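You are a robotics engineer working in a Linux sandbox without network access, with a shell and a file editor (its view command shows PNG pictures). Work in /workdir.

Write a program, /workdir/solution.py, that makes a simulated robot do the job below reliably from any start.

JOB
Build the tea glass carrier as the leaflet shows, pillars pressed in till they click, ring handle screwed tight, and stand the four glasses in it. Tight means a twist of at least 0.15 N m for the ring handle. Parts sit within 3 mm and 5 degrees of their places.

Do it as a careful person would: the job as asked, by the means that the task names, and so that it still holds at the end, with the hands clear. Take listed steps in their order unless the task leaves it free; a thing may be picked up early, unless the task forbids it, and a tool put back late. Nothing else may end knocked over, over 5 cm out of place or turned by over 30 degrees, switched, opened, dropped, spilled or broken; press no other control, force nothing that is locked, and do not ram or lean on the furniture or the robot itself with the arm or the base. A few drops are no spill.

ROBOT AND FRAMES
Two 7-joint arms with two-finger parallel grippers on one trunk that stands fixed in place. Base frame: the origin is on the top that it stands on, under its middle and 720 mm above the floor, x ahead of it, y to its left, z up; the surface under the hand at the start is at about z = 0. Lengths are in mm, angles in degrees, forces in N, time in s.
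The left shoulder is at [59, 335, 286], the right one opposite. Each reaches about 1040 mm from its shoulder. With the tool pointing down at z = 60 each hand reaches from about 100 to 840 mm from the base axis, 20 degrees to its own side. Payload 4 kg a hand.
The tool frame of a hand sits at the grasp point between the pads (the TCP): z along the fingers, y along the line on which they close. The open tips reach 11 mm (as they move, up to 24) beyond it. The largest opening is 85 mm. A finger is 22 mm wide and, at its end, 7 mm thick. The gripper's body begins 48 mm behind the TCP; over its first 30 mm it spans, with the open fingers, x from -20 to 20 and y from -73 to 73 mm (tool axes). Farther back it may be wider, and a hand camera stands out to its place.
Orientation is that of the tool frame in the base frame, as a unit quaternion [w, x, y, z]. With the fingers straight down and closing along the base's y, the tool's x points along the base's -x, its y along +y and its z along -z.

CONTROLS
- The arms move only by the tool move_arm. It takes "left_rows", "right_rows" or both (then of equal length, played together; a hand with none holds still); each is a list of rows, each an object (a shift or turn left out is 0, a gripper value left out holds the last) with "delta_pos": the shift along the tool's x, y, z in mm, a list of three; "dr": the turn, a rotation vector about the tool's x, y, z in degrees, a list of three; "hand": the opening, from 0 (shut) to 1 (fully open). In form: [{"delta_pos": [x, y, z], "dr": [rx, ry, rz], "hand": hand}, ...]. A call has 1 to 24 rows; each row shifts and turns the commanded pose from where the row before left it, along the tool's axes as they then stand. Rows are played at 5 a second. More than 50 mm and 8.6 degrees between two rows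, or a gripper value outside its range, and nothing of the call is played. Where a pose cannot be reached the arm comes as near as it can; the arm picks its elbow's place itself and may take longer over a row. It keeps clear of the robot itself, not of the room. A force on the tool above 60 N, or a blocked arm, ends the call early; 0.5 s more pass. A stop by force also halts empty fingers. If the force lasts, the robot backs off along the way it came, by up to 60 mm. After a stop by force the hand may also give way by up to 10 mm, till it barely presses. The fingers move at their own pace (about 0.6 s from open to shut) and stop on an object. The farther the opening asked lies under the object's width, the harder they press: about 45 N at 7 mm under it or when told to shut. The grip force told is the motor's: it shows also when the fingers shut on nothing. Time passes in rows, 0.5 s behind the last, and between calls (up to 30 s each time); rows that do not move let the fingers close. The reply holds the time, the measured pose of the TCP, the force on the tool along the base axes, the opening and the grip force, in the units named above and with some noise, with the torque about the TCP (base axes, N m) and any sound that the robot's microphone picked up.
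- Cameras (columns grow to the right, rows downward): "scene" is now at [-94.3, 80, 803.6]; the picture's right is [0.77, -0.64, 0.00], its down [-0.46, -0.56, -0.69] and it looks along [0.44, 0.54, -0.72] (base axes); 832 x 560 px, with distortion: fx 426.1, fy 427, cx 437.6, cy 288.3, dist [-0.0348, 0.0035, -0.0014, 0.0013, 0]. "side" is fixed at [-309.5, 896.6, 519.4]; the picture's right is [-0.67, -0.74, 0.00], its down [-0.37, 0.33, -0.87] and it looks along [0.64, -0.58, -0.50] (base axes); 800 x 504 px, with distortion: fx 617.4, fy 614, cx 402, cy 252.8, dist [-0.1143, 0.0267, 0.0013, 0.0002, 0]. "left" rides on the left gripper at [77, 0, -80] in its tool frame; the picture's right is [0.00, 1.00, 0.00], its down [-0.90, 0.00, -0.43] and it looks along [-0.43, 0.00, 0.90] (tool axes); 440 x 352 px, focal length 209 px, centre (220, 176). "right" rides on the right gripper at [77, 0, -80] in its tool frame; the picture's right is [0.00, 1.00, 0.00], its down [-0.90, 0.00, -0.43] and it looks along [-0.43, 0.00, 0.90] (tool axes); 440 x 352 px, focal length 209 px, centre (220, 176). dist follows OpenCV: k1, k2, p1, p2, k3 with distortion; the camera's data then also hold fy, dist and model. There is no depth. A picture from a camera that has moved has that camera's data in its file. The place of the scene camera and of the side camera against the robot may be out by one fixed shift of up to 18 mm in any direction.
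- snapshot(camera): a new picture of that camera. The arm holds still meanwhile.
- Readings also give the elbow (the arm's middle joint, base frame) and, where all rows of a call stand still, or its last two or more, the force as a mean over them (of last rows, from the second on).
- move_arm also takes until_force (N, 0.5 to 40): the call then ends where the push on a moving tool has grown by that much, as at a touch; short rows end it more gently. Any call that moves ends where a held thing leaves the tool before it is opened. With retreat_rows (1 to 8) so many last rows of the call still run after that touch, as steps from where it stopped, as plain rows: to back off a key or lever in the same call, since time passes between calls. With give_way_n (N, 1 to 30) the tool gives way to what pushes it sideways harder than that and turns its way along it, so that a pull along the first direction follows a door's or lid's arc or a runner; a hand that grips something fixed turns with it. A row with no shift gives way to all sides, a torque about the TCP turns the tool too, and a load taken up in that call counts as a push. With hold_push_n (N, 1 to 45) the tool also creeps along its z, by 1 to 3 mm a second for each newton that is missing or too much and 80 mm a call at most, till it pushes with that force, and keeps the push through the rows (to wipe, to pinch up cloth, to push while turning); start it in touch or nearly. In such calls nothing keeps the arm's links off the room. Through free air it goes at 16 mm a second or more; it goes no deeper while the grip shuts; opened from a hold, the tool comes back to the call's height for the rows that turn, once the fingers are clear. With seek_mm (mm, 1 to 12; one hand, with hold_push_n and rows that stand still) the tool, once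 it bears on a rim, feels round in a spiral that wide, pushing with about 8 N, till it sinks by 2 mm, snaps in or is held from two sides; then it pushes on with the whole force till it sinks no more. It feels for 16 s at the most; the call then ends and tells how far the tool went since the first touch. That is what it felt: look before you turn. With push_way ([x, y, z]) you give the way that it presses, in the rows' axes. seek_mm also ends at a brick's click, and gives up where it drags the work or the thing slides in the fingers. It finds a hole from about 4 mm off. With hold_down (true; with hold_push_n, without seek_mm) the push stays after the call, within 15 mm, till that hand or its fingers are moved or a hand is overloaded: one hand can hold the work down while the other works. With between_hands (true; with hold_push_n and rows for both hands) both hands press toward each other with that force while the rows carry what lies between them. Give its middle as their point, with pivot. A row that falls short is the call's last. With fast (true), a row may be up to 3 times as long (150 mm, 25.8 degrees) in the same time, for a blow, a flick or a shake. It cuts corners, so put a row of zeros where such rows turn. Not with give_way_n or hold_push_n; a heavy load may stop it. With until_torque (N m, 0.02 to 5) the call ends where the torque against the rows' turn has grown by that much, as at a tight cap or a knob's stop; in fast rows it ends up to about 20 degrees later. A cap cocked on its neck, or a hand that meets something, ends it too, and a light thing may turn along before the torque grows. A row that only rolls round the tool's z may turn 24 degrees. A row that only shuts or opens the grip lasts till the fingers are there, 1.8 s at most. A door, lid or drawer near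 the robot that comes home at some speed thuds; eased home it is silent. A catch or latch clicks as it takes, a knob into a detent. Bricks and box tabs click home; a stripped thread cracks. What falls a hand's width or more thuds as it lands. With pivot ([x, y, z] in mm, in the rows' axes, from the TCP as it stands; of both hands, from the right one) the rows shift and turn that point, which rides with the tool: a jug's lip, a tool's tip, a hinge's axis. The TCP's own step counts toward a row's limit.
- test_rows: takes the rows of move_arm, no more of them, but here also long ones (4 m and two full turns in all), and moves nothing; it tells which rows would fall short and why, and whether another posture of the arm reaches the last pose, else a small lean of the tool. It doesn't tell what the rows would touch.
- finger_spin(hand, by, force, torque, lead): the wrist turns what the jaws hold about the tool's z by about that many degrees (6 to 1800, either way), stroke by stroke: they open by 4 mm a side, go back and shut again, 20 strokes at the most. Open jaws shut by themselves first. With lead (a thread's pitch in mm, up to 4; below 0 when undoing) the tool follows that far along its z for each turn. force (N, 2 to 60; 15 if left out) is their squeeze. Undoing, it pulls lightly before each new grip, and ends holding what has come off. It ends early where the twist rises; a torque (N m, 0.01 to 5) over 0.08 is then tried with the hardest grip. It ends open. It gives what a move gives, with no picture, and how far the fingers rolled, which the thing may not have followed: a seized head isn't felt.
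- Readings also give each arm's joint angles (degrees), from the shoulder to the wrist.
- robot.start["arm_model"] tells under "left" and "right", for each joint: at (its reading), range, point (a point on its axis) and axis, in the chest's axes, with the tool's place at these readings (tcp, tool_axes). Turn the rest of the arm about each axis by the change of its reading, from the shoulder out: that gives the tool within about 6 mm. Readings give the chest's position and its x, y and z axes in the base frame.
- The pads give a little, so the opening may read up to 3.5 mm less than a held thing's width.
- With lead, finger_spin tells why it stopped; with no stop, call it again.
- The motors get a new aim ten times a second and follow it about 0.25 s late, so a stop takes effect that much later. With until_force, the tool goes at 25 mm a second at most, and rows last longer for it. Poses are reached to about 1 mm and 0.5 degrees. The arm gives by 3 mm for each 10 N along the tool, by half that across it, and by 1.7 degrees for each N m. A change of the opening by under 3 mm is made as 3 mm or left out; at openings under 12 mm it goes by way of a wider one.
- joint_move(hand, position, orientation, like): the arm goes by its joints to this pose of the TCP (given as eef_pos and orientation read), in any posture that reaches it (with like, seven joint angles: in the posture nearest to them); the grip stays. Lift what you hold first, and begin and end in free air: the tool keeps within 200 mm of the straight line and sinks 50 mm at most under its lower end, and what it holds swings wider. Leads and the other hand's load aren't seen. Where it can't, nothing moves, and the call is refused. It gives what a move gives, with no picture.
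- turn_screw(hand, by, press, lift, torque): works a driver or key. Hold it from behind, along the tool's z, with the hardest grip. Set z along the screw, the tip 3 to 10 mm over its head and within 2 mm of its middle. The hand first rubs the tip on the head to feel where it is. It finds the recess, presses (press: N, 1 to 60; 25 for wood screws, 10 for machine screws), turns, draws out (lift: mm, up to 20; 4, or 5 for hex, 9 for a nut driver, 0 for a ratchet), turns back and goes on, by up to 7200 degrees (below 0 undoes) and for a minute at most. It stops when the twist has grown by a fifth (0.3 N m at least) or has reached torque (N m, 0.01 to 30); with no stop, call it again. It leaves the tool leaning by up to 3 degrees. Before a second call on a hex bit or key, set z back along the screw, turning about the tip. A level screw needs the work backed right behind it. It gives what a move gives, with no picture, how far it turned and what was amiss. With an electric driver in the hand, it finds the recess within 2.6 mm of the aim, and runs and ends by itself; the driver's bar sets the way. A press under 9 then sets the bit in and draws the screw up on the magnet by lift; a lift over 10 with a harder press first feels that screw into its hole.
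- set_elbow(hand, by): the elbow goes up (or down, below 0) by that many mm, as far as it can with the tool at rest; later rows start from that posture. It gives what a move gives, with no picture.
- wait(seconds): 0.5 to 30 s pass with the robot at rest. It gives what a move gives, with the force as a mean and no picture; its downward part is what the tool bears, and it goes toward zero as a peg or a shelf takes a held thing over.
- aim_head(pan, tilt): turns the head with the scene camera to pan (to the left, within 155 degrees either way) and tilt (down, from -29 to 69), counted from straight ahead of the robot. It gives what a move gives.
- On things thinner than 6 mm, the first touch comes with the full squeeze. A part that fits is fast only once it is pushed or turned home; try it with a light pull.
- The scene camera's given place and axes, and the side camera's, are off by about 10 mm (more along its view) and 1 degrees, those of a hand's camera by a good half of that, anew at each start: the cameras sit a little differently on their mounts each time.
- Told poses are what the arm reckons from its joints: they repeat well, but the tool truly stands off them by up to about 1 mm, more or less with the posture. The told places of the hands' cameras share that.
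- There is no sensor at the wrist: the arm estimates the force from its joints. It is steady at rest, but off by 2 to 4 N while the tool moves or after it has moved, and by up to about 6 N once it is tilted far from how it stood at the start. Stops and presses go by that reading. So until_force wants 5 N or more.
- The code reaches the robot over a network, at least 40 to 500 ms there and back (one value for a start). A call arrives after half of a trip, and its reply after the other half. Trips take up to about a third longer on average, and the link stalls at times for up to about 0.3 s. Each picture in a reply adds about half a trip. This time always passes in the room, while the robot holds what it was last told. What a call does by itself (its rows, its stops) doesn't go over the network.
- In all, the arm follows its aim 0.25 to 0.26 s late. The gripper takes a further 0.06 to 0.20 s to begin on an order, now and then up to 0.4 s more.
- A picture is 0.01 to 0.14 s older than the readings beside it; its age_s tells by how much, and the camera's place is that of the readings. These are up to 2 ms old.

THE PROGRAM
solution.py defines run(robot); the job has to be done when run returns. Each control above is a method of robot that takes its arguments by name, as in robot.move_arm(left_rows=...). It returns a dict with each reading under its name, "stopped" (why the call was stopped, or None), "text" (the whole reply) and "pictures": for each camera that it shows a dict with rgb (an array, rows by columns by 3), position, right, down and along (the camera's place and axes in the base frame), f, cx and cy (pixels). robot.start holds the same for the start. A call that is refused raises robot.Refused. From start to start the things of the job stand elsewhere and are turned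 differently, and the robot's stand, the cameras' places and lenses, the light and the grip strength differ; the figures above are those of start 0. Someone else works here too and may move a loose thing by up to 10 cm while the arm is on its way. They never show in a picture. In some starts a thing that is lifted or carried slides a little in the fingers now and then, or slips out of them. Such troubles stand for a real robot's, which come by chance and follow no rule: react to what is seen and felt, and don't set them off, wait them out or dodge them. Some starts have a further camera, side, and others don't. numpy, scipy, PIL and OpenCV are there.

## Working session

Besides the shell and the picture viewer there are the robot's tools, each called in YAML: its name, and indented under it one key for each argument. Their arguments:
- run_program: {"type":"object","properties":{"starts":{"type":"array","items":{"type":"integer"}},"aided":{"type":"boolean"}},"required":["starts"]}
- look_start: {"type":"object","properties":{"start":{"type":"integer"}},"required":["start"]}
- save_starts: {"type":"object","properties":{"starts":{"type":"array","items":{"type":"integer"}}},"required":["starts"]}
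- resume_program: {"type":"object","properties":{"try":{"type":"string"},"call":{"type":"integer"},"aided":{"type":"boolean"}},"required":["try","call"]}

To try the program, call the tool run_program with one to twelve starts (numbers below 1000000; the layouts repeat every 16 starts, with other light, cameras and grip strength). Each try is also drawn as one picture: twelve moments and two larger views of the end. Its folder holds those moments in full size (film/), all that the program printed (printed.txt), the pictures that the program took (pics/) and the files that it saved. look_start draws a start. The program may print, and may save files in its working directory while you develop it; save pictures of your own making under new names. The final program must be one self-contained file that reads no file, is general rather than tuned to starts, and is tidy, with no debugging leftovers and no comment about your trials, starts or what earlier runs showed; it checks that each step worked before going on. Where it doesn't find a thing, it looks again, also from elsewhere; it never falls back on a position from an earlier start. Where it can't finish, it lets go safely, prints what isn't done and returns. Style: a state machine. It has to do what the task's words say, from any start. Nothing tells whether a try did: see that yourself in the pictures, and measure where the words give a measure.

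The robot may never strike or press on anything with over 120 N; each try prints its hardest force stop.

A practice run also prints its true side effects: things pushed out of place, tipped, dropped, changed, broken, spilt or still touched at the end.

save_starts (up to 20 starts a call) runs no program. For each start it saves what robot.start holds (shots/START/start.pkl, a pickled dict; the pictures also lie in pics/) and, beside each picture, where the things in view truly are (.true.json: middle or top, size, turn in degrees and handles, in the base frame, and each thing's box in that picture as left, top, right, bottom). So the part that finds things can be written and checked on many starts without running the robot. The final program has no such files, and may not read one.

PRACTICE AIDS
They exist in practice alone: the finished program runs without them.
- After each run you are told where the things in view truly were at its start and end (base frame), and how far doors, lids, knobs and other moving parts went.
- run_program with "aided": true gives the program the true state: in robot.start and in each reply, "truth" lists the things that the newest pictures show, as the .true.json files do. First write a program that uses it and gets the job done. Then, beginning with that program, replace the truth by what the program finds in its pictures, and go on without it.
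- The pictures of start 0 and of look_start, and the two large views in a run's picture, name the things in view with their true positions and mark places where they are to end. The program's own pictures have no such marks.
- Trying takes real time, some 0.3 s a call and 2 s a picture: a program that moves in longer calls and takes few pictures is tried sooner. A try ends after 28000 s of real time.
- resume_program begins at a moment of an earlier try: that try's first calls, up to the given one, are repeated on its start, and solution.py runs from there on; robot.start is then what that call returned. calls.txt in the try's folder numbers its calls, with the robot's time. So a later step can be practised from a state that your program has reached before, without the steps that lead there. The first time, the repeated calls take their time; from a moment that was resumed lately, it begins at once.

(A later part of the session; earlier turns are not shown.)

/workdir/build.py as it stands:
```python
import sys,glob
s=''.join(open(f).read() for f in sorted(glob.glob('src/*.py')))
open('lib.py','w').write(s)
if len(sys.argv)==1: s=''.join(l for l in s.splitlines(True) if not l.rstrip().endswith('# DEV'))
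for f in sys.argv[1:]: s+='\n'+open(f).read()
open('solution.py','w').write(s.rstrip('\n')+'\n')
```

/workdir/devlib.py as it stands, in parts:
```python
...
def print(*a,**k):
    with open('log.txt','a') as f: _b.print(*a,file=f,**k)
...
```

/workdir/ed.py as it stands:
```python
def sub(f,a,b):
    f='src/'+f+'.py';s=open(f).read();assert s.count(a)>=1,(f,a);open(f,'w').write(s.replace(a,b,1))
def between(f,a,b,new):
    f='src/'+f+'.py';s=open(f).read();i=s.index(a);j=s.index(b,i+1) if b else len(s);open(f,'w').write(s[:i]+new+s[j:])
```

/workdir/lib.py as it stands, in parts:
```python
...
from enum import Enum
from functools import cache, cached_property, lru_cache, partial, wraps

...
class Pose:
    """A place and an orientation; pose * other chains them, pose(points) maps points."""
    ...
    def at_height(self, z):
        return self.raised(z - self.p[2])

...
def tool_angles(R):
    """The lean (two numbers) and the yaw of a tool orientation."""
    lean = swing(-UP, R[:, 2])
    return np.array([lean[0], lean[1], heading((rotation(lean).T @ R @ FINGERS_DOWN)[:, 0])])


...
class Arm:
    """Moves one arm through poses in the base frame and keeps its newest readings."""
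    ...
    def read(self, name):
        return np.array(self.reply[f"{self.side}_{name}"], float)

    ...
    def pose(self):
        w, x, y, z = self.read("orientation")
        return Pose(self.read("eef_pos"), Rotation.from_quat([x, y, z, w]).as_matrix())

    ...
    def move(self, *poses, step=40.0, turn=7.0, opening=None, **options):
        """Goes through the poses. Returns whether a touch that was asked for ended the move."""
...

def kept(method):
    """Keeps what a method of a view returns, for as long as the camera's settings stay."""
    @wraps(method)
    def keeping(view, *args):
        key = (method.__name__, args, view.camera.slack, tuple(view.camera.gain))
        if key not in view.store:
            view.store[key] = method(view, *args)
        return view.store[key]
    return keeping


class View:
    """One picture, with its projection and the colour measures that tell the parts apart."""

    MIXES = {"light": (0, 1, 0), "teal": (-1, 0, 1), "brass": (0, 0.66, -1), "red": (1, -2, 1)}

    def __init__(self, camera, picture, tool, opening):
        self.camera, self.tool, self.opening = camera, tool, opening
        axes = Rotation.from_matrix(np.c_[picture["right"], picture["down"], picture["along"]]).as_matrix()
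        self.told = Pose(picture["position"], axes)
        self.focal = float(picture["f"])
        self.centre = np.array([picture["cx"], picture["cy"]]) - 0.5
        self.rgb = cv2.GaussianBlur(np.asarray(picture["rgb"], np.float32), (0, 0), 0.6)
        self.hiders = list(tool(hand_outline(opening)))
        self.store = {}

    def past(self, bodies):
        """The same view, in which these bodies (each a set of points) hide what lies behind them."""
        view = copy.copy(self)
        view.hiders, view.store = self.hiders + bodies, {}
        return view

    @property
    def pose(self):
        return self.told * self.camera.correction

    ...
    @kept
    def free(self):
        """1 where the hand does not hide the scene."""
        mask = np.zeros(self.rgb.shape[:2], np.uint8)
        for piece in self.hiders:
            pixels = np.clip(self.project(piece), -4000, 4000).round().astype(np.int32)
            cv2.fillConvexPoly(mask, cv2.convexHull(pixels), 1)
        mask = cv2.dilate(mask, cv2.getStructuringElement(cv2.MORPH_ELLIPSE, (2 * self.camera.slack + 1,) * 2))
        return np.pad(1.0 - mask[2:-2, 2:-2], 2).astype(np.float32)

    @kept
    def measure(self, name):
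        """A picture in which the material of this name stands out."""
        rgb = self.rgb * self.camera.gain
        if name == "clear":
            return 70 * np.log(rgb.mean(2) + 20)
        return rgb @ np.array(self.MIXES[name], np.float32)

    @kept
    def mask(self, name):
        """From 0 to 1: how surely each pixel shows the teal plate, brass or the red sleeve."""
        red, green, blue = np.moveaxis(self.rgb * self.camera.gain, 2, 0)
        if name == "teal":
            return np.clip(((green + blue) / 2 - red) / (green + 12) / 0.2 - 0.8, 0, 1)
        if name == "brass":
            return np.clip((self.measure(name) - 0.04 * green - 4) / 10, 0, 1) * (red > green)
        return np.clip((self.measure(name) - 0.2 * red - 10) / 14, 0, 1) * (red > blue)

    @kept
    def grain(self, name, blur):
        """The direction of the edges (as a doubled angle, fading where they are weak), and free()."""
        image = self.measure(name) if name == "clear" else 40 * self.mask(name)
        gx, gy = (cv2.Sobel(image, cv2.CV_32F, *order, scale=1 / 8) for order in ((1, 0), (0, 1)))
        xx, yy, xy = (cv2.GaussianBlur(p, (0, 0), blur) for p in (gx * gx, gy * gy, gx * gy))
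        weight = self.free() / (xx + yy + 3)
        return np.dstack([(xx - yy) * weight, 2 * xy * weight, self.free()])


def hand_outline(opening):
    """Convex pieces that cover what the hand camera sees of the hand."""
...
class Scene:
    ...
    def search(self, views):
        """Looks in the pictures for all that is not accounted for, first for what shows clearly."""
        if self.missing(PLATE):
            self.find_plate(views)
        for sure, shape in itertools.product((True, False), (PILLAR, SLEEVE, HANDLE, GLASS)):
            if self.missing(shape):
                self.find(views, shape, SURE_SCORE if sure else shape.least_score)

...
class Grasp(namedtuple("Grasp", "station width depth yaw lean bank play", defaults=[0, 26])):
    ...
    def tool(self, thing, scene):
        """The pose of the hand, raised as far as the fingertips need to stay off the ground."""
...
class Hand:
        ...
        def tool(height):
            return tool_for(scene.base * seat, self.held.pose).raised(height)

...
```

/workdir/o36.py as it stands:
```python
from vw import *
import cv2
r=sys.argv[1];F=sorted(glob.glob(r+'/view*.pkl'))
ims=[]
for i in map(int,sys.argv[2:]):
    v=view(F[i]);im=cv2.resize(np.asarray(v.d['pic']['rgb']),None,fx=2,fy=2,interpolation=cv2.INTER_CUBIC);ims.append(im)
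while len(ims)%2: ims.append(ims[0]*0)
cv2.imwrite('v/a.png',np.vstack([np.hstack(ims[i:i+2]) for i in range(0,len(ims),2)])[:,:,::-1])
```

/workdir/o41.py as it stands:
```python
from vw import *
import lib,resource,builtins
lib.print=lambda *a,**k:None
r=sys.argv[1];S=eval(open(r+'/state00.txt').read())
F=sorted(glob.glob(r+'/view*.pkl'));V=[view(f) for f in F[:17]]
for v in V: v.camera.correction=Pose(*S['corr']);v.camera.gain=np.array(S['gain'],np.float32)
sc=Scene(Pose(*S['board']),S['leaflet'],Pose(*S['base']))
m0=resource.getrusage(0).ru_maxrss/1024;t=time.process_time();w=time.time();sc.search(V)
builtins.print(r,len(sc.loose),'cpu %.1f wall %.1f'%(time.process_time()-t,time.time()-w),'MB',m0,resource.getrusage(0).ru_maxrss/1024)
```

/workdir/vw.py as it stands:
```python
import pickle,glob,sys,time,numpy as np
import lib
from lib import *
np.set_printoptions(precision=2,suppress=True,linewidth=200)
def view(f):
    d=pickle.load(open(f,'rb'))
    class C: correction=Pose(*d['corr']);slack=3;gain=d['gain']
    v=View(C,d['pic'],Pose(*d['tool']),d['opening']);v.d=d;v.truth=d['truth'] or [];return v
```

View /workdir/v/a.png

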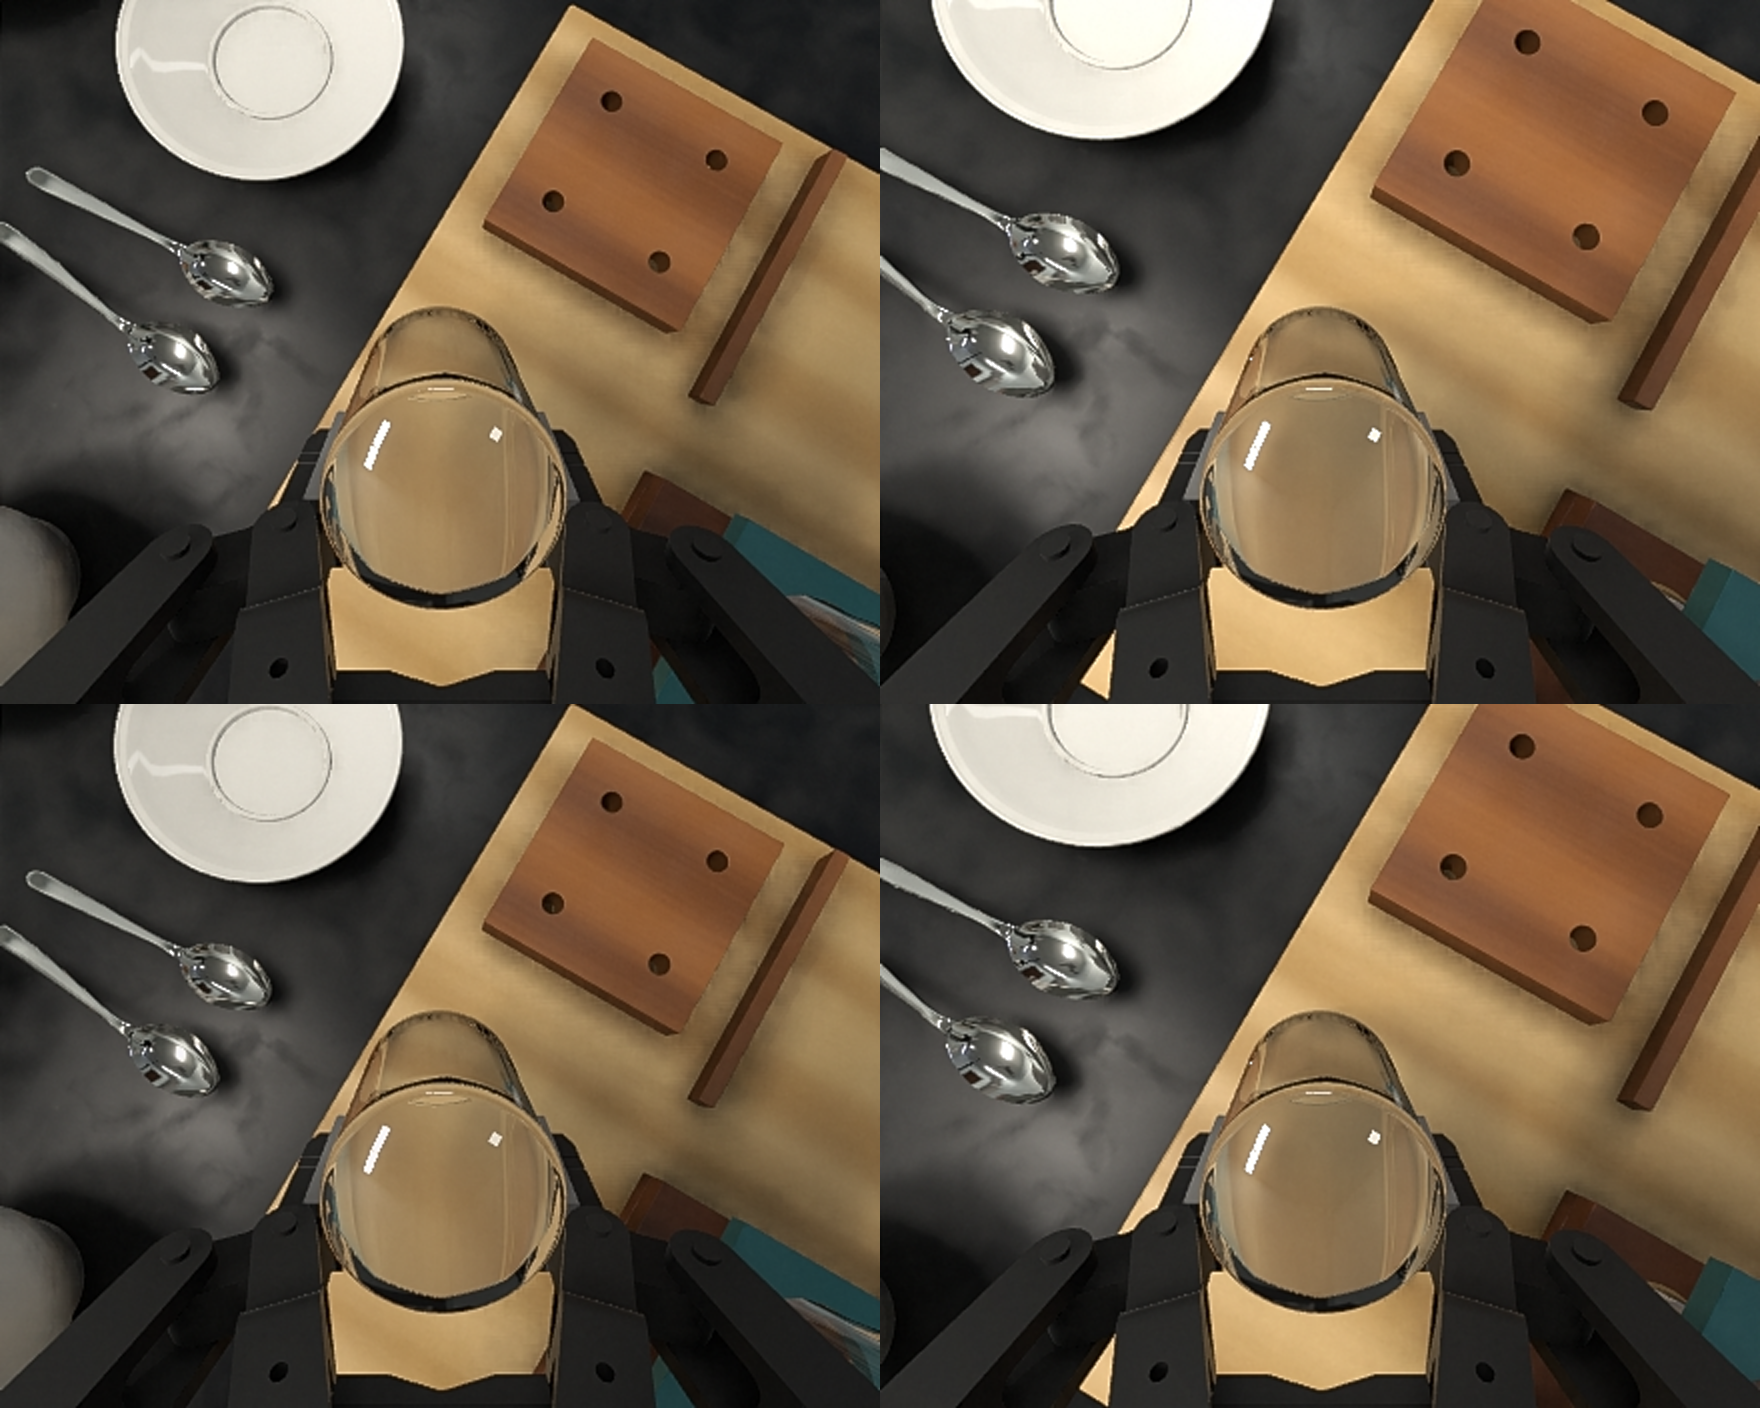

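```bash
cd /workdir && awk '$2>770 && $2<816' runs/034_start4015/calls.txt | tr '\n' ';'; ls runs/034_start4015/state* runs/034_start4015/film; python3 - <<'E'
from vw import *
for i in (105,106,107,108,109,110):
    v=view('runs/034_start4015/view%03d.pkl'%i)
    print(i,v.d['t'],v.tool.p,tool_angles(v.tool.R),v.d['joints'],v.opening)
    for t in v.truth:
        if 'glass' in t['name']: print('   ',t)
E
python3 o36.py runs/034_start4015 106 107 108 109
```

```text
612 771.8 s move_arm;613 774.6 s move_arm;614 777.3 s move_arm;615 780.1 s move_arm;616 780.2 s snapshot;617 781.9 s move_arm;618 781.9 s snapshot;619 783.0 s move_arm;620 784.0 s move_arm;621 785.0 s move_arm;622 787.7 s move_arm;623 788.7 s move_arm;624 789.7 s move_arm;625 790.7 s move_arm;626 792.4 s move_arm;627 793.7 s move_arm;628 794.0 s test_rows;629 796.9 s move_arm;630 799.9 s move_arm;631 802.9 s move_arm;632 805.9 s move_arm;633 808.7 s move_arm;634 811.4 s move_arm;635 811.5 s snapshot;636 812.6 s move_arm;637 813.8 s move_arm;638 815.2 s move_arm;runs/034_start4015/state00.txt
runs/034_start4015/state01.txt
runs/034_start4015/state02.txt
runs/034_start4015/state03.txt
runs/034_start4015/state04.txt
runs/034_start4015/state05.txt
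runs/034_start4015/state06.txt
runs/034_start4015/state07.txt
runs/034_start4015/state08.txt
runs/034_start4015/state09.txt
runs/034_start4015/state10.txt

runs/034_start4015/film:
00_0s.png
01_37s.png
02_62s.png
03_128s.png
04_161s.png
05_226s.png
06_281s.png
07_389s.png
08_484s.png
09_663s.png
10_777s.png
11_906s.png
105 752.2 [110.9 457.7 119.9] [-25.15  -2.87 150.19] [-41.8  23.9  52.7 138.6 -23.1  55.4 144.2] 84.7
    {'name': 'tea glass', 'centre': [130.0, 406.0, 23.0], 'size': [54.0, 54.0, 85.0], 'yaw': 108.0, 'tilt': 85, 'foot_top_z': [-12.0, 58.0]}
    {'name': 'tea glass', 'centre': [473.0, 265.0, 72.0], 'size': [54.0, 54.0, 85.0], 'yaw': -105.0, 'tilt': 0, 'foot_top_z': [29.0, 114.0]}
    {'name': 'tea glass', 'centre': [392.0, 184.0, 72.0], 'size': [54.0, 54.0, 85.0], 'yaw': -66.0, 'tilt': 0, 'foot_top_z': [29.0, 114.0]}
    {'name': 'tea glass', 'centre': [473.0, 184.0, 72.0], 'size': [54.0, 54.0, 85.0], 'yaw': 45.0, 'tilt': 0, 'foot_top_z': [29.0, 114.0]}
106 760.5 [183.  395.8 119.9] [ 9.74 23.33 30.18] [  5.1  16.7  10.8 140.2  12.   46.4 145.6] 84.7
    {'name': 'tea glass', 'centre': [130.0, 406.0, 23.0], 'size': [54.0, 54.0, 85.0], 'yaw': 108.0, 'tilt': 85, 'foot_top_z': [-12.0, 58.0]}
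    {'name': 'tea glass', 'centre': [473.0, 265.0, 72.0], 'size': [54.0, 54.0, 85.0], 'yaw': -105.0, 'tilt': 0, 'foot_top_z': [29.0, 114.0]}
    {'name': 'tea glass', 'centre': [392.0, 184.0, 72.0], 'size': [54.0, 54.0, 85.0], 'yaw': -66.0, 'tilt': 0, 'foot_top_z': [29.0, 114.0]}
    {'name': 'tea glass', 'centre': [473.0, 184.0, 72.0], 'size': [54.0, 54.0, 85.0], 'yaw': 45.0, 'tilt': 0, 'foot_top_z': [29.0, 114.0]}
107 764.5 [164.7 447.5 119.5] [-15.08  20.2   89.83] [-22.8  21.2  25.9 133.6  -4.9  52.  143.1] 84.7
    {'name': 'tea glass', 'centre': [130.0, 406.0, 23.0], 'size': [54.0, 54.0, 85.0], 'yaw': 108.0, 'tilt': 85, 'foot_top_z': [-12.0, 58.0]}
    {'name': 'tea glass', 'centre': [473.0, 265.0, 72.0], 'size': [54.0, 54.0, 85.0], 'yaw': -105.0, 'tilt': 0, 'foot_top_z': [29.0, 114.0]}
    {'name': 'tea glass', 'centre': [392.0, 184.0, 72.0], 'size': [54.0, 54.0, 85.0], 'yaw': -66.0, 'tilt': 0, 'foot_top_z': [29.0, 114.0]}
    {'name': 'tea glass', 'centre': [473.0, 184.0, 72.0], 'size': [54.0, 54.0, 85.0], 'yaw': 45.0, 'tilt': 0, 'foot_top_z': [29.0, 114.0]}
108 780.1 [133.1 407.6 126.7] [-4.8  30.61 -4.64] [ -24.5   18.8   -0.3  139.5   10.    52.2 -159.4] 84.7
    {'name': 'tea glass', 'centre': [130.0, 406.0, 23.0], 'size': [54.0, 54.0, 85.0], 'yaw': 108.0, 'tilt': 85, 'foot_top_z': [-12.0, 58.0]}
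    {'name': 'tea glass', 'centre': [473.0, 265.0, 72.0], 'size': [54.0, 54.0, 85.0], 'yaw': -105.0, 'tilt': 0, 'foot_top_z': [29.0, 114.0]}
    {'name': 'tea glass', 'centre': [392.0, 184.0, 72.0], 'size': [54.0, 54.0, 85.0], 'yaw': -66.0, 'tilt': 0, 'foot_top_z': [29.0, 114.0]}
    {'name': 'tea glass', 'centre': [473.0, 184.0, 72.0], 'size': [54.0, 54.0, 85.0], 'yaw': 45.0, 'tilt': 0, 'foot_top_z': [29.0, 114.0]}
109 781.9 [134.9 407.7  81.6] [-4.8  30.5  -4.64] [ -23.3   28.1    1.2  141.8   11.3   40.6 -161.5] 66.0
    {'name': 'tea glass', 'centre': [130.0, 406.0, 23.0], 'size': [54.0, 54.0, 85.0], 'yaw': 108.0, 'tilt': 85, 'foot_top_z': [-12.0, 58.0]}
    {'name': 'tea glass', 'centre': [473.0, 265.0, 72.0], 'size': [54.0, 54.0, 85.0], 'yaw': -105.0, 'tilt': 0, 'foot_top_z': [29.0, 114.0]}
    {'name': 'tea glass', 'centre': [392.0, 184.0, 72.0], 'size': [54.0, 54.0, 85.0], 'yaw': -66.0, 'tilt': 0, 'foot_top_z': [29.0, 114.0]}
    {'name': 'tea glass', 'centre': [473.0, 184.0, 72.0], 'size': [54.0, 54.0, 85.0], 'yaw': 45.0, 'tilt': 0, 'foot_top_z': [29.0, 114.0]}
110 811.4 [394.7  62.3  61.6] [-14.71  24.84  30.05] [  2.2  52.  -33.8  93.9   1.8  55.4 120.3] 47.5
    {'name': 'tea glass', 'centre': [379.0, 54.0, 63.0], 'size': [54.0, 54.0, 85.0], 'yaw': 47.0, 'tilt': 167, 'foot_top_z': [15.0, 112.0]}
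    {'name': 'tea glass', 'centre': [473.0, 265.0, 72.0], 'size': [54.0, 54.0, 85.0], 'yaw': -105.0, 'tilt': 0, 'foot_top_z': [29.0, 114.0]}
    {'name': 'tea glass', 'centre': [392.0, 184.0, 72.0], 'size': [54.0, 54.0, 85.0], 'yaw': -66.0, 'tilt': 0, 'foot_top_z': [29.0, 114.0]}
    {'name': 'tea glass', 'centre': [473.0, 184.0, 72.0], 'size': [54.0, 54.0, 85.0], 'yaw': 45.0, 'tilt': 0, 'foot_top_z': [29.0, 114.0]}
```

View /workdir/v/a.png

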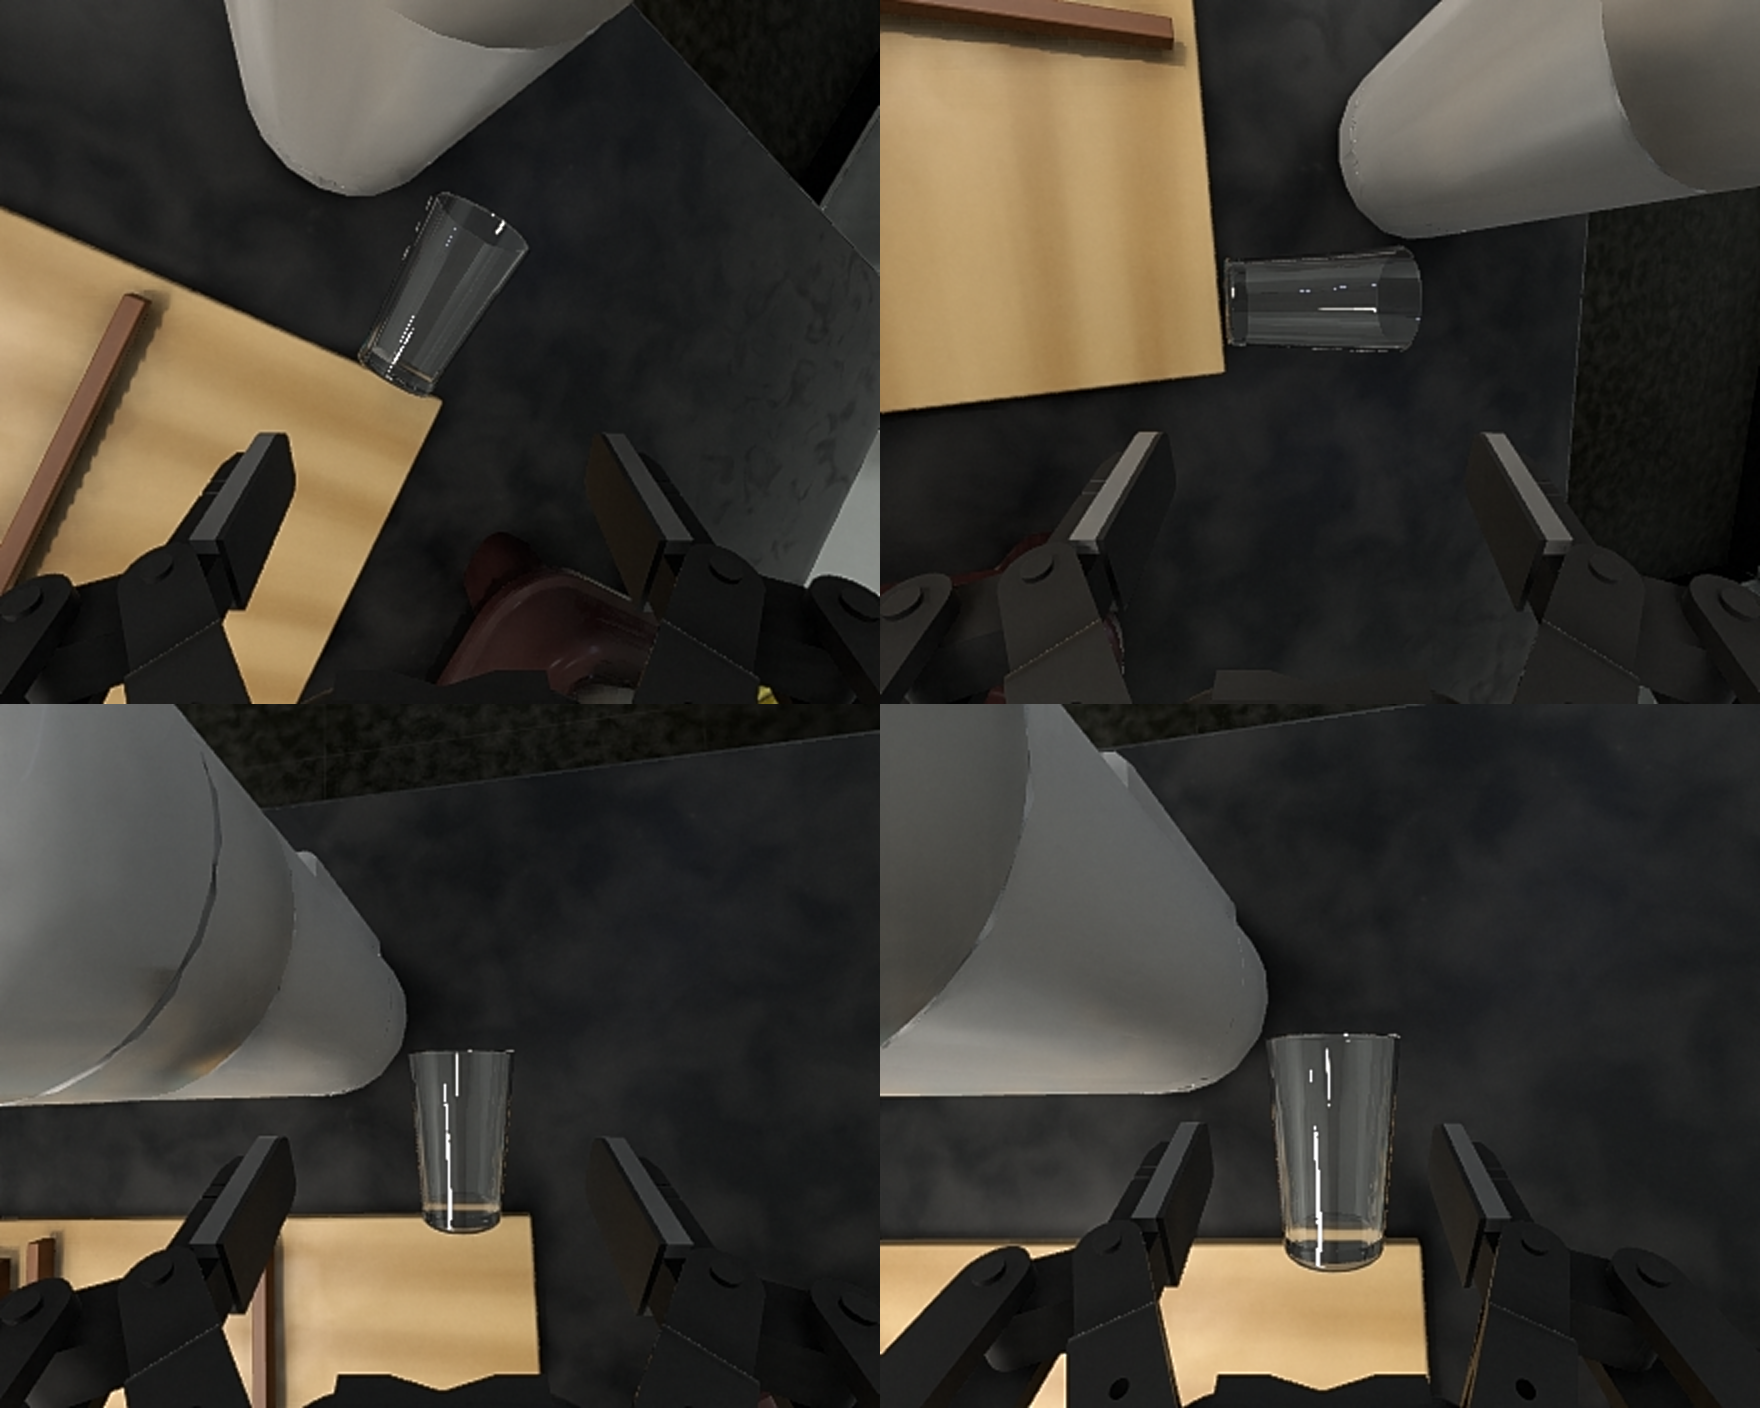

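```bash
cd /workdir && cat > t_lift.py <<'E'
def run(robot):
    robot.start.setdefault('arm_model',eval(open('/workdir/runs/034_start4015/state10.txt').read())['model'] if False else _M)
    arm=Arm(robot,'left')
    for z in range(60,340,25):
        arm.move(arm.aim.at_height(z),step=30)
        o=robot.snapshot(camera='left')
        print(z,arm.pose.p,arm.read('wrist_force'),arm.opening,[ (t['centre'],t['tilt']) for t in o['truth'] if 'glass' in t['name']][:1])
E
python3 - <<'E'
m=eval(open('/workdir/runs/034_start4015/state10.txt').read())['model']
s=open('/workdir/t_lift.py').read().replace("eval(open('/workdir/runs/034_start4015/state10.txt').read())['model'] if False else _M",repr(m))
open('/workdir/t_lift.py','w').write(s)
E
python3 build.py devlib.py t_lift.py
```

```text
(no output)
```

resume_program:
  try: "034_start4015"
  call: 627
  aided: true

```text
start 4015: the program ran to its end; ended at 807 s after 24 calls; force stops 0; side effects: carrier glass is still touched; picture: runs/035_start4015/film.png
truly, at the start (base frame, mm): teal hole plate middle [249.0, 225.0, 22.0], turned -90.0 degrees; red sleeve middle [499.0, 113.0, 34.0], turned 28.0 degrees; tea glass middle [130.0, 406.0, 23.0], turned 108.0 degrees; tea glass middle [299.0, 380.0, 52.0], turned -90.0 degrees; tea glass middle [420.0, 386.0, 52.0], turned -36.0 degrees; tea glass middle [506.0, 340.0, 52.0], turned 0.0 degrees; brass pillar middle [217.0, 107.0, 41.0], turned -90.0 degrees; brass pillar middle [217.0, 52.0, 41.0], turned -90.0 degrees; brass pillar middle [272.0, 107.0, 41.0], turned -90.0 degrees; brass pillar middle [272.0, 52.0, 41.0], turned -90.0 degrees; ring handle middle [484.0, 20.0, 13.0], turned -171.0 degrees; mug middle [383.0, 575.0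, 124.0], turned -128.0 degrees; tea cup middle [472.0, 581.0, 116.0], turned -97.0 degrees; mug middle [314.0, 582.0, 124.0], turned -114.0 degrees; serving tray middle [450.0, 650.0, 100.0], turned -90.0 degrees; tea cup middle [547.0, 574.0, 116.0], turned -92.0 degrees
truly, at the end (base frame, mm): teal hole plate middle [433.0, 224.0, 74.0], turned -90.0 degrees; red sleeve middle [433.0, 225.0, 102.0], turned 45.0 degrees; tea glass middle [131.0, 408.0, 329.0], turned 58.0 degrees; tea glass middle [473.0, 265.0, 72.0], turned -105.0 degrees; tea glass middle [392.0, 184.0, 72.0], turned -66.0 degrees; tea glass middle [473.0, 184.0, 72.0], turned 45.0 degrees; brass pillar middle [433.0, 289.0, 49.0], turned -75.0 degrees; brass pillar middle [369.0, 225.0, 49.0], turned -45.0 degrees; brass pillar middle [497.0, 224.0, 49.0], turned -90.0 degrees; brass pillar middle [433.0, 161.0, 49.0], turned -45.0 degrees; ring handle middle [433.0, 225.0, 157.0], turned -113.0 degrees; mug middle [314.0, 582.0, 124.0], turned -114.0 degrees; tea bag middle [382.0, -325.0, 4.0], turned 24.0 degrees; saucer middle [275.0, -270.0, 9.0], turned -90.0 degrees; milk jug middle [480.0, -200.0, 50.0], turned 60.0 degrees; mug middle [383.0, 575.0, 124.0], turned -128.0 degrees
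```

```bash
cd /workdir && cat runs/035_start4015/log.txt; ls runs/035_start4015/pics; python3 - <<'E'
import glob,cv2,numpy as np
F=sorted(glob.glob('/workdir/runs/035_start4015/pics/*left.png'))
I=[cv2.imread(f) for f in F][-12:]
while len(I)%4:I.append(I[0]*0)
cv2.imwrite('/workdir/v/a.png',np.vstack([np.hstack(I[i:i+4]) for i in range(0,len(I),4)]))
E
```

```text
60 [133.6 407.3  60.8] [-0.6 -0.7 -0.9] 48.5 [([130.0, 406.0, 52.0], 85)]
85 [133.3 407.5  85.4] [ 0.1 -0.2 -1. ] 48.5 [([130.0, 406.0, 77.0], 85)]
110 [133.5 407.5 110. ] [ 0.6 -0.5 -2.9] 48.5 [([130.0, 406.0, 102.0], 85)]
135 [133.1 407.2 134.8] [-0.5 -0.7 -1.7] 48.5 [([130.0, 406.0, 127.0], 85)]
160 [133.  407.2 160.3] [ 0.2 -0.1 -2.4] 48.5 [([130.0, 406.0, 152.0], 85)]
185 [133.4 407.7 185. ] [ 0.3 -0.9 -2.7] 48.5 [([130.0, 406.0, 177.0], 85)]
210 [133.5 407.8 210.1] [ 0.2 -0.4 -2.9] 48.5 [([130.0, 406.0, 202.0], 85)]
235 [132.9 407.6 234.8] [-1.2 -1.  -1.2] 48.5 [([130.0, 406.0, 227.0], 85)]
260 [134.7 408.5 259.2] [ 1.2  2.  -5.2] 48.5 [([131.0, 407.0, 251.0], 86)]
285 [136.8 410.4 285.3] [ 7.1  5.3 -5.4] 48.0 [([134.0, 409.0, 278.0], 90)]
310 [136.1 408.9 310.4] [ 5.6 -1.8 -4.6] 48.0 [([133.0, 408.0, 305.0], 97)]
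335 [134.3 408.3 335. ] [ 0.   0.1 -1.6] 48.0 [([131.0, 408.0, 329.0], 98)]
679_left.json
679_left.png
681_left.json
681_left.png
683_left.json
683_left.png
685_left.json
685_left.png
687_left.json
687_left.png
689_left.json
689_left.png
691_left.json
691_left.png
693_left.json
693_left.png
695_left.json
695_left.png
697_left.json
697_left.png
699_left.json
699_left.png
701_left.json
701_left.png
```

View /workdir/v/a.png

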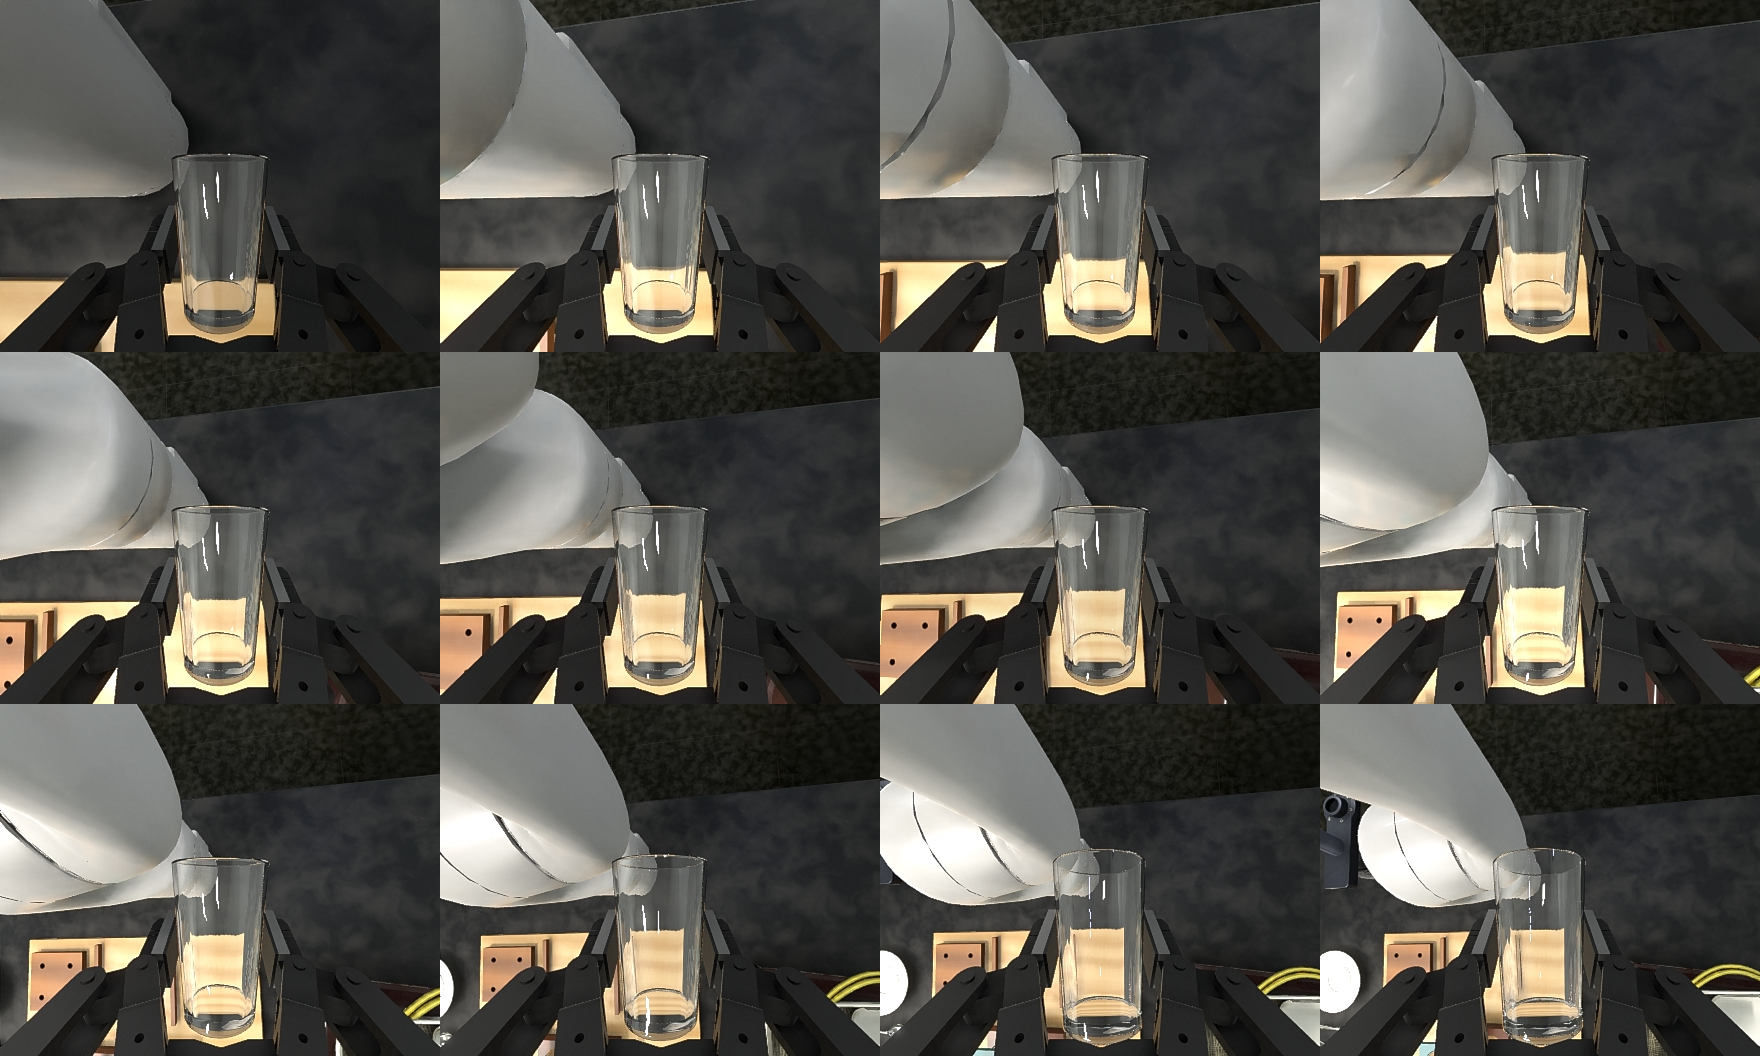

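```bash
cd /workdir; (dmesg 2>/dev/null | tail -5); cat /sys/fs/cgroup/memory.events 2>/dev/null; cat /sys/fs/cgroup/memory.max /sys/fs/cgroup/memory.peak 2>/dev/null; free -m; cat ed.py; python3 build.py; python3 o41.py runs/034_start4015; cat > o42.py <<'E'
from vw import *
import lib,builtins,cProfile,pstats
lib.print=lambda *a,**k:None
r=sys.argv[1];S=eval(open(r+'/state00.txt').read())
F=sorted(glob.glob(r+'/view*.pkl'));V=[view(f) for f in F[:17]]
for v in V: v.camera.correction=Pose(*S['corr']);v.camera.gain=np.array(S['gain'],np.float32)
sc=Scene(Pose(*S['board']),S['leaflet'],Pose(*S['base']))
cProfile.run('sc.search(V)','/tmp/p.prof');pstats.Stats('/tmp/p.prof').sort_stats('tottime').print_stats(14)
for t in sc.loose: builtins.print(t.shape.name,t.pose.p,round(t.pose.tilt),round(t.score,3))
E
python3 o42.py runs/034_start4015
```

```text
               total        used        free      shared  buff/cache   available
Mem:            3984         382        3530          13         331        3602
Swap:              0           0           0
def sub(f,a,b):
    f='src/'+f+'.py';s=open(f).read();assert s.count(a)>=1,(f,a);open(f,'w').write(s.replace(a,b,1))
def between(f,a,b,new):
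    f='src/'+f+'.py';s=open(f).read();i=s.index(a);j=s.index(b,i+1) if b else len(s);open(f,'w').write(s[:i]+new+s[j:])
runs/034_start4015 11 cpu 55.3 wall 55.4 MB 122.609375 354.97265625
Mon Dec 28 03:06:16 2026    /tmp/p.prof

         24784270 function calls (24783881 primitive calls) in 64.552 seconds

   Ordered by: internal time
   List reduced from 307 to 14 due to restriction <14>

   ncalls  tottime  percall  cumtime  percall filename:lineno(function)
   154806   18.649    0.000   19.527    0.000 /workdir/lib.py:451(project)
     6064    8.547    0.001   56.578    0.009 /workdir/lib.py:754(agreement)
    42509    6.798    0.000    6.798    0.000 {remap}
    31030    2.972    0.000    2.972    0.000 {built-in method numpy._core._multiarray_umath.c_einsum}
      648    1.916    0.003    1.916    0.003 {filter2D}
   179984    1.822    0.000   14.681    0.000 /workdir/lib.py:646(pieces)
   391520    1.262    0.000    1.262    0.000 {method 'reduce' of 'numpy.ufunc' objects}
   373011    1.080    0.000    1.141    0.000 /workdir/lib.py:112(__call__)
   170963    1.053    0.000    1.053    0.000 {Rodrigues}


plate [249.12 224.83  25.  ] 0 1.0
pillar [272.38 106.59  40.5 ] 0 0.586
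pillar [271.99  51.33  40.5 ] 0 0.527
pillar [216.52 106.3   37.5 ] 0 0.483
pillar [216.56  51.06  40.5 ] 0 0.471
sleeve [500.01 111.81  34.01] 0 0.46
ring handle [484.2   18.99  12.76] 89 0.554
glass [300.   380.95  51.5 ] 0 0.697
glass [420.34 386.98  51.5 ] 0 0.691
glass [507.32 339.54  51.5 ] 0 0.631
glass [129.29 406.1   23.55] 84 0.456
```

```bash
cd /workdir && python3 - <<'E'
from ed import *
between('30_camera','def kept(method):','class View:','''def kept(count):
    """Keeps so many of the newest results of a view's method, for as long as the camera's settings stay."""
    def keeping(method):
        results = lru_cache(count)(lambda settings, view, *args: method(view, *args))
        return lambda view, *args: results((view.camera.slack, *view.camera.gain), view, *args)
    return keeping


''')
sub('30_camera','''        self.rgb = cv2.GaussianBlur(np.asarray(picture["rgb"], np.float32), (0, 0), 0.6)
        self.hiders = list(tool(hand_outline(opening)))
        self.store = {}
''','''        self.pixels = picture["rgb"]
        self.hiders = list(tool(hand_outline(opening)))
''')
sub('30_camera','''        view.hiders, view.store = self.hiders + bodies, {}
        return view

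''','''        view.hiders = self.hiders + bodies
        return view

    @property
    def rgb(self):
        return cv2.GaussianBlur(np.asarray(self.pixels, np.float32), (0, 0), 0.6)

''')
sub('30_camera','''    @kept
    def free''','''    @kept(40)
    def free''')
sub('30_camera','np.zeros(self.rgb.shape[:2], np.uint8)','np.zeros(np.shape(self.pixels)[:2], np.uint8)')
sub('30_camera','''    @kept
    def measure''','''    @kept(10)
    def measure''')
sub('30_camera','''    @kept
    def mask''','''    @kept(20)
    def mask''')
sub('30_camera','''    @kept
    def grain''','''    @kept(16)
    def grain''')
sub('10_core','lru_cache, partial, wraps','lru_cache, partial')
E
python3 build.py; python3 o41.py runs/034_start4015;python3 o42.py runs/034_start4015 | tail -32; grep -n "\.rgb\|\.store" src/*.py
```

```text
runs/034_start4015 11 cpu 56.0 wall 56.1 MB 87.87109375 210.7265625

   Ordered by: internal time
   List reduced from 311 to 14 due to restriction <14>

   ncalls  tottime  percall  cumtime  percall filename:lineno(function)
   154806   20.464    0.000   21.436    0.000 /workdir/lib.py:451(project)
     6064    9.219    0.002   62.727    0.010 /workdir/lib.py:754(agreement)
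    42509    7.427    0.000    7.427    0.000 {remap}
    31030    3.211    0.000    3.211    0.000 {built-in method numpy._core._multiarray_umath.c_einsum}
   179984    2.074    0.000   16.454    0.000 /workdir/lib.py:646(pieces)
      648    1.900    0.003    1.900    0.003 {filter2D}
   391552    1.443    0.000    1.443    0.000 {method 'reduce' of 'numpy.ufunc' objects}
   373011    1.178    0.000    1.246    0.000 /workdir/lib.py:112(__call__)
   170963    1.177    0.000    1.177    0.000 {Rodrigues}


plate [249.12 224.83  25.  ] 0 1.0
pillar [272.38 106.59  40.5 ] 0 0.586
pillar [271.99  51.33  40.5 ] 0 0.527
pillar [216.52 106.3   37.5 ] 0 0.483
pillar [216.56  51.06  40.5 ] 0 0.471
sleeve [500.01 111.81  34.01] 0 0.46
ring handle [484.2   18.99  12.76] 89 0.554
glass [300.   380.95  51.5 ] 0 0.697
glass [420.34 386.98  51.5 ] 0 0.691
glass [507.32 339.54  51.5 ] 0 0.631
glass [129.29 406.1   23.55] 84 0.456
src/30_camera.py:21:        seen = np.vstack([v.sample(v.rgb, cork)[v.sees(cork)] for v in views])
src/30_camera.py:90:        rgb = self.rgb * self.camera.gain
src/30_camera.py:98:        red, green, blue = np.moveaxis(self.rgb * self.camera.gain, 2, 0)
src/40_square.py:33:    white = np.median(view.sample(view.rgb.min(2), board(np.dstack([x, y, 0 * x - BOARD_HEIGHT]))), axis=1)
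```

```bash
cd /workdir && cat > /tmp/b.py <<'E'
import numpy as np,timeit,cv2
R=np.linalg.qr(np.random.rand(3,3))[0];p=np.random.rand(3);c=np.array([1.,2.]);f=209.
def a(P):
    l=(P-p)@R;return l[...,:2]/np.maximum(l[...,2:],1.)*f+c
def b(P):
    x,y,z=R.T@np.reshape(P,(-1,3)).T-(p@R)[:,None]
    s=f/np.maximum(z,1.)
    return np.stack([x*s+c[0],y*s+c[1]],-1).reshape(np.shape(P)[:-1]+(2,))
for sh in ((660,85,3),(85,3),(3,)):
    P=np.random.rand(*sh)*100
    print(sh,[round(timeit.timeit(lambda:g(P),number=200)/200*1e6) for g in (a,b)],abs(a(P)-b(P)).max())
E
python3 /tmp/b.py
```

```text
(660, 85, 3) [1739, 1030] 1.7826096154749393e-10
(85, 3) [8, 12] 7.275957614183426e-12
(3,) [4, 11] 4.547473508864641e-13
```

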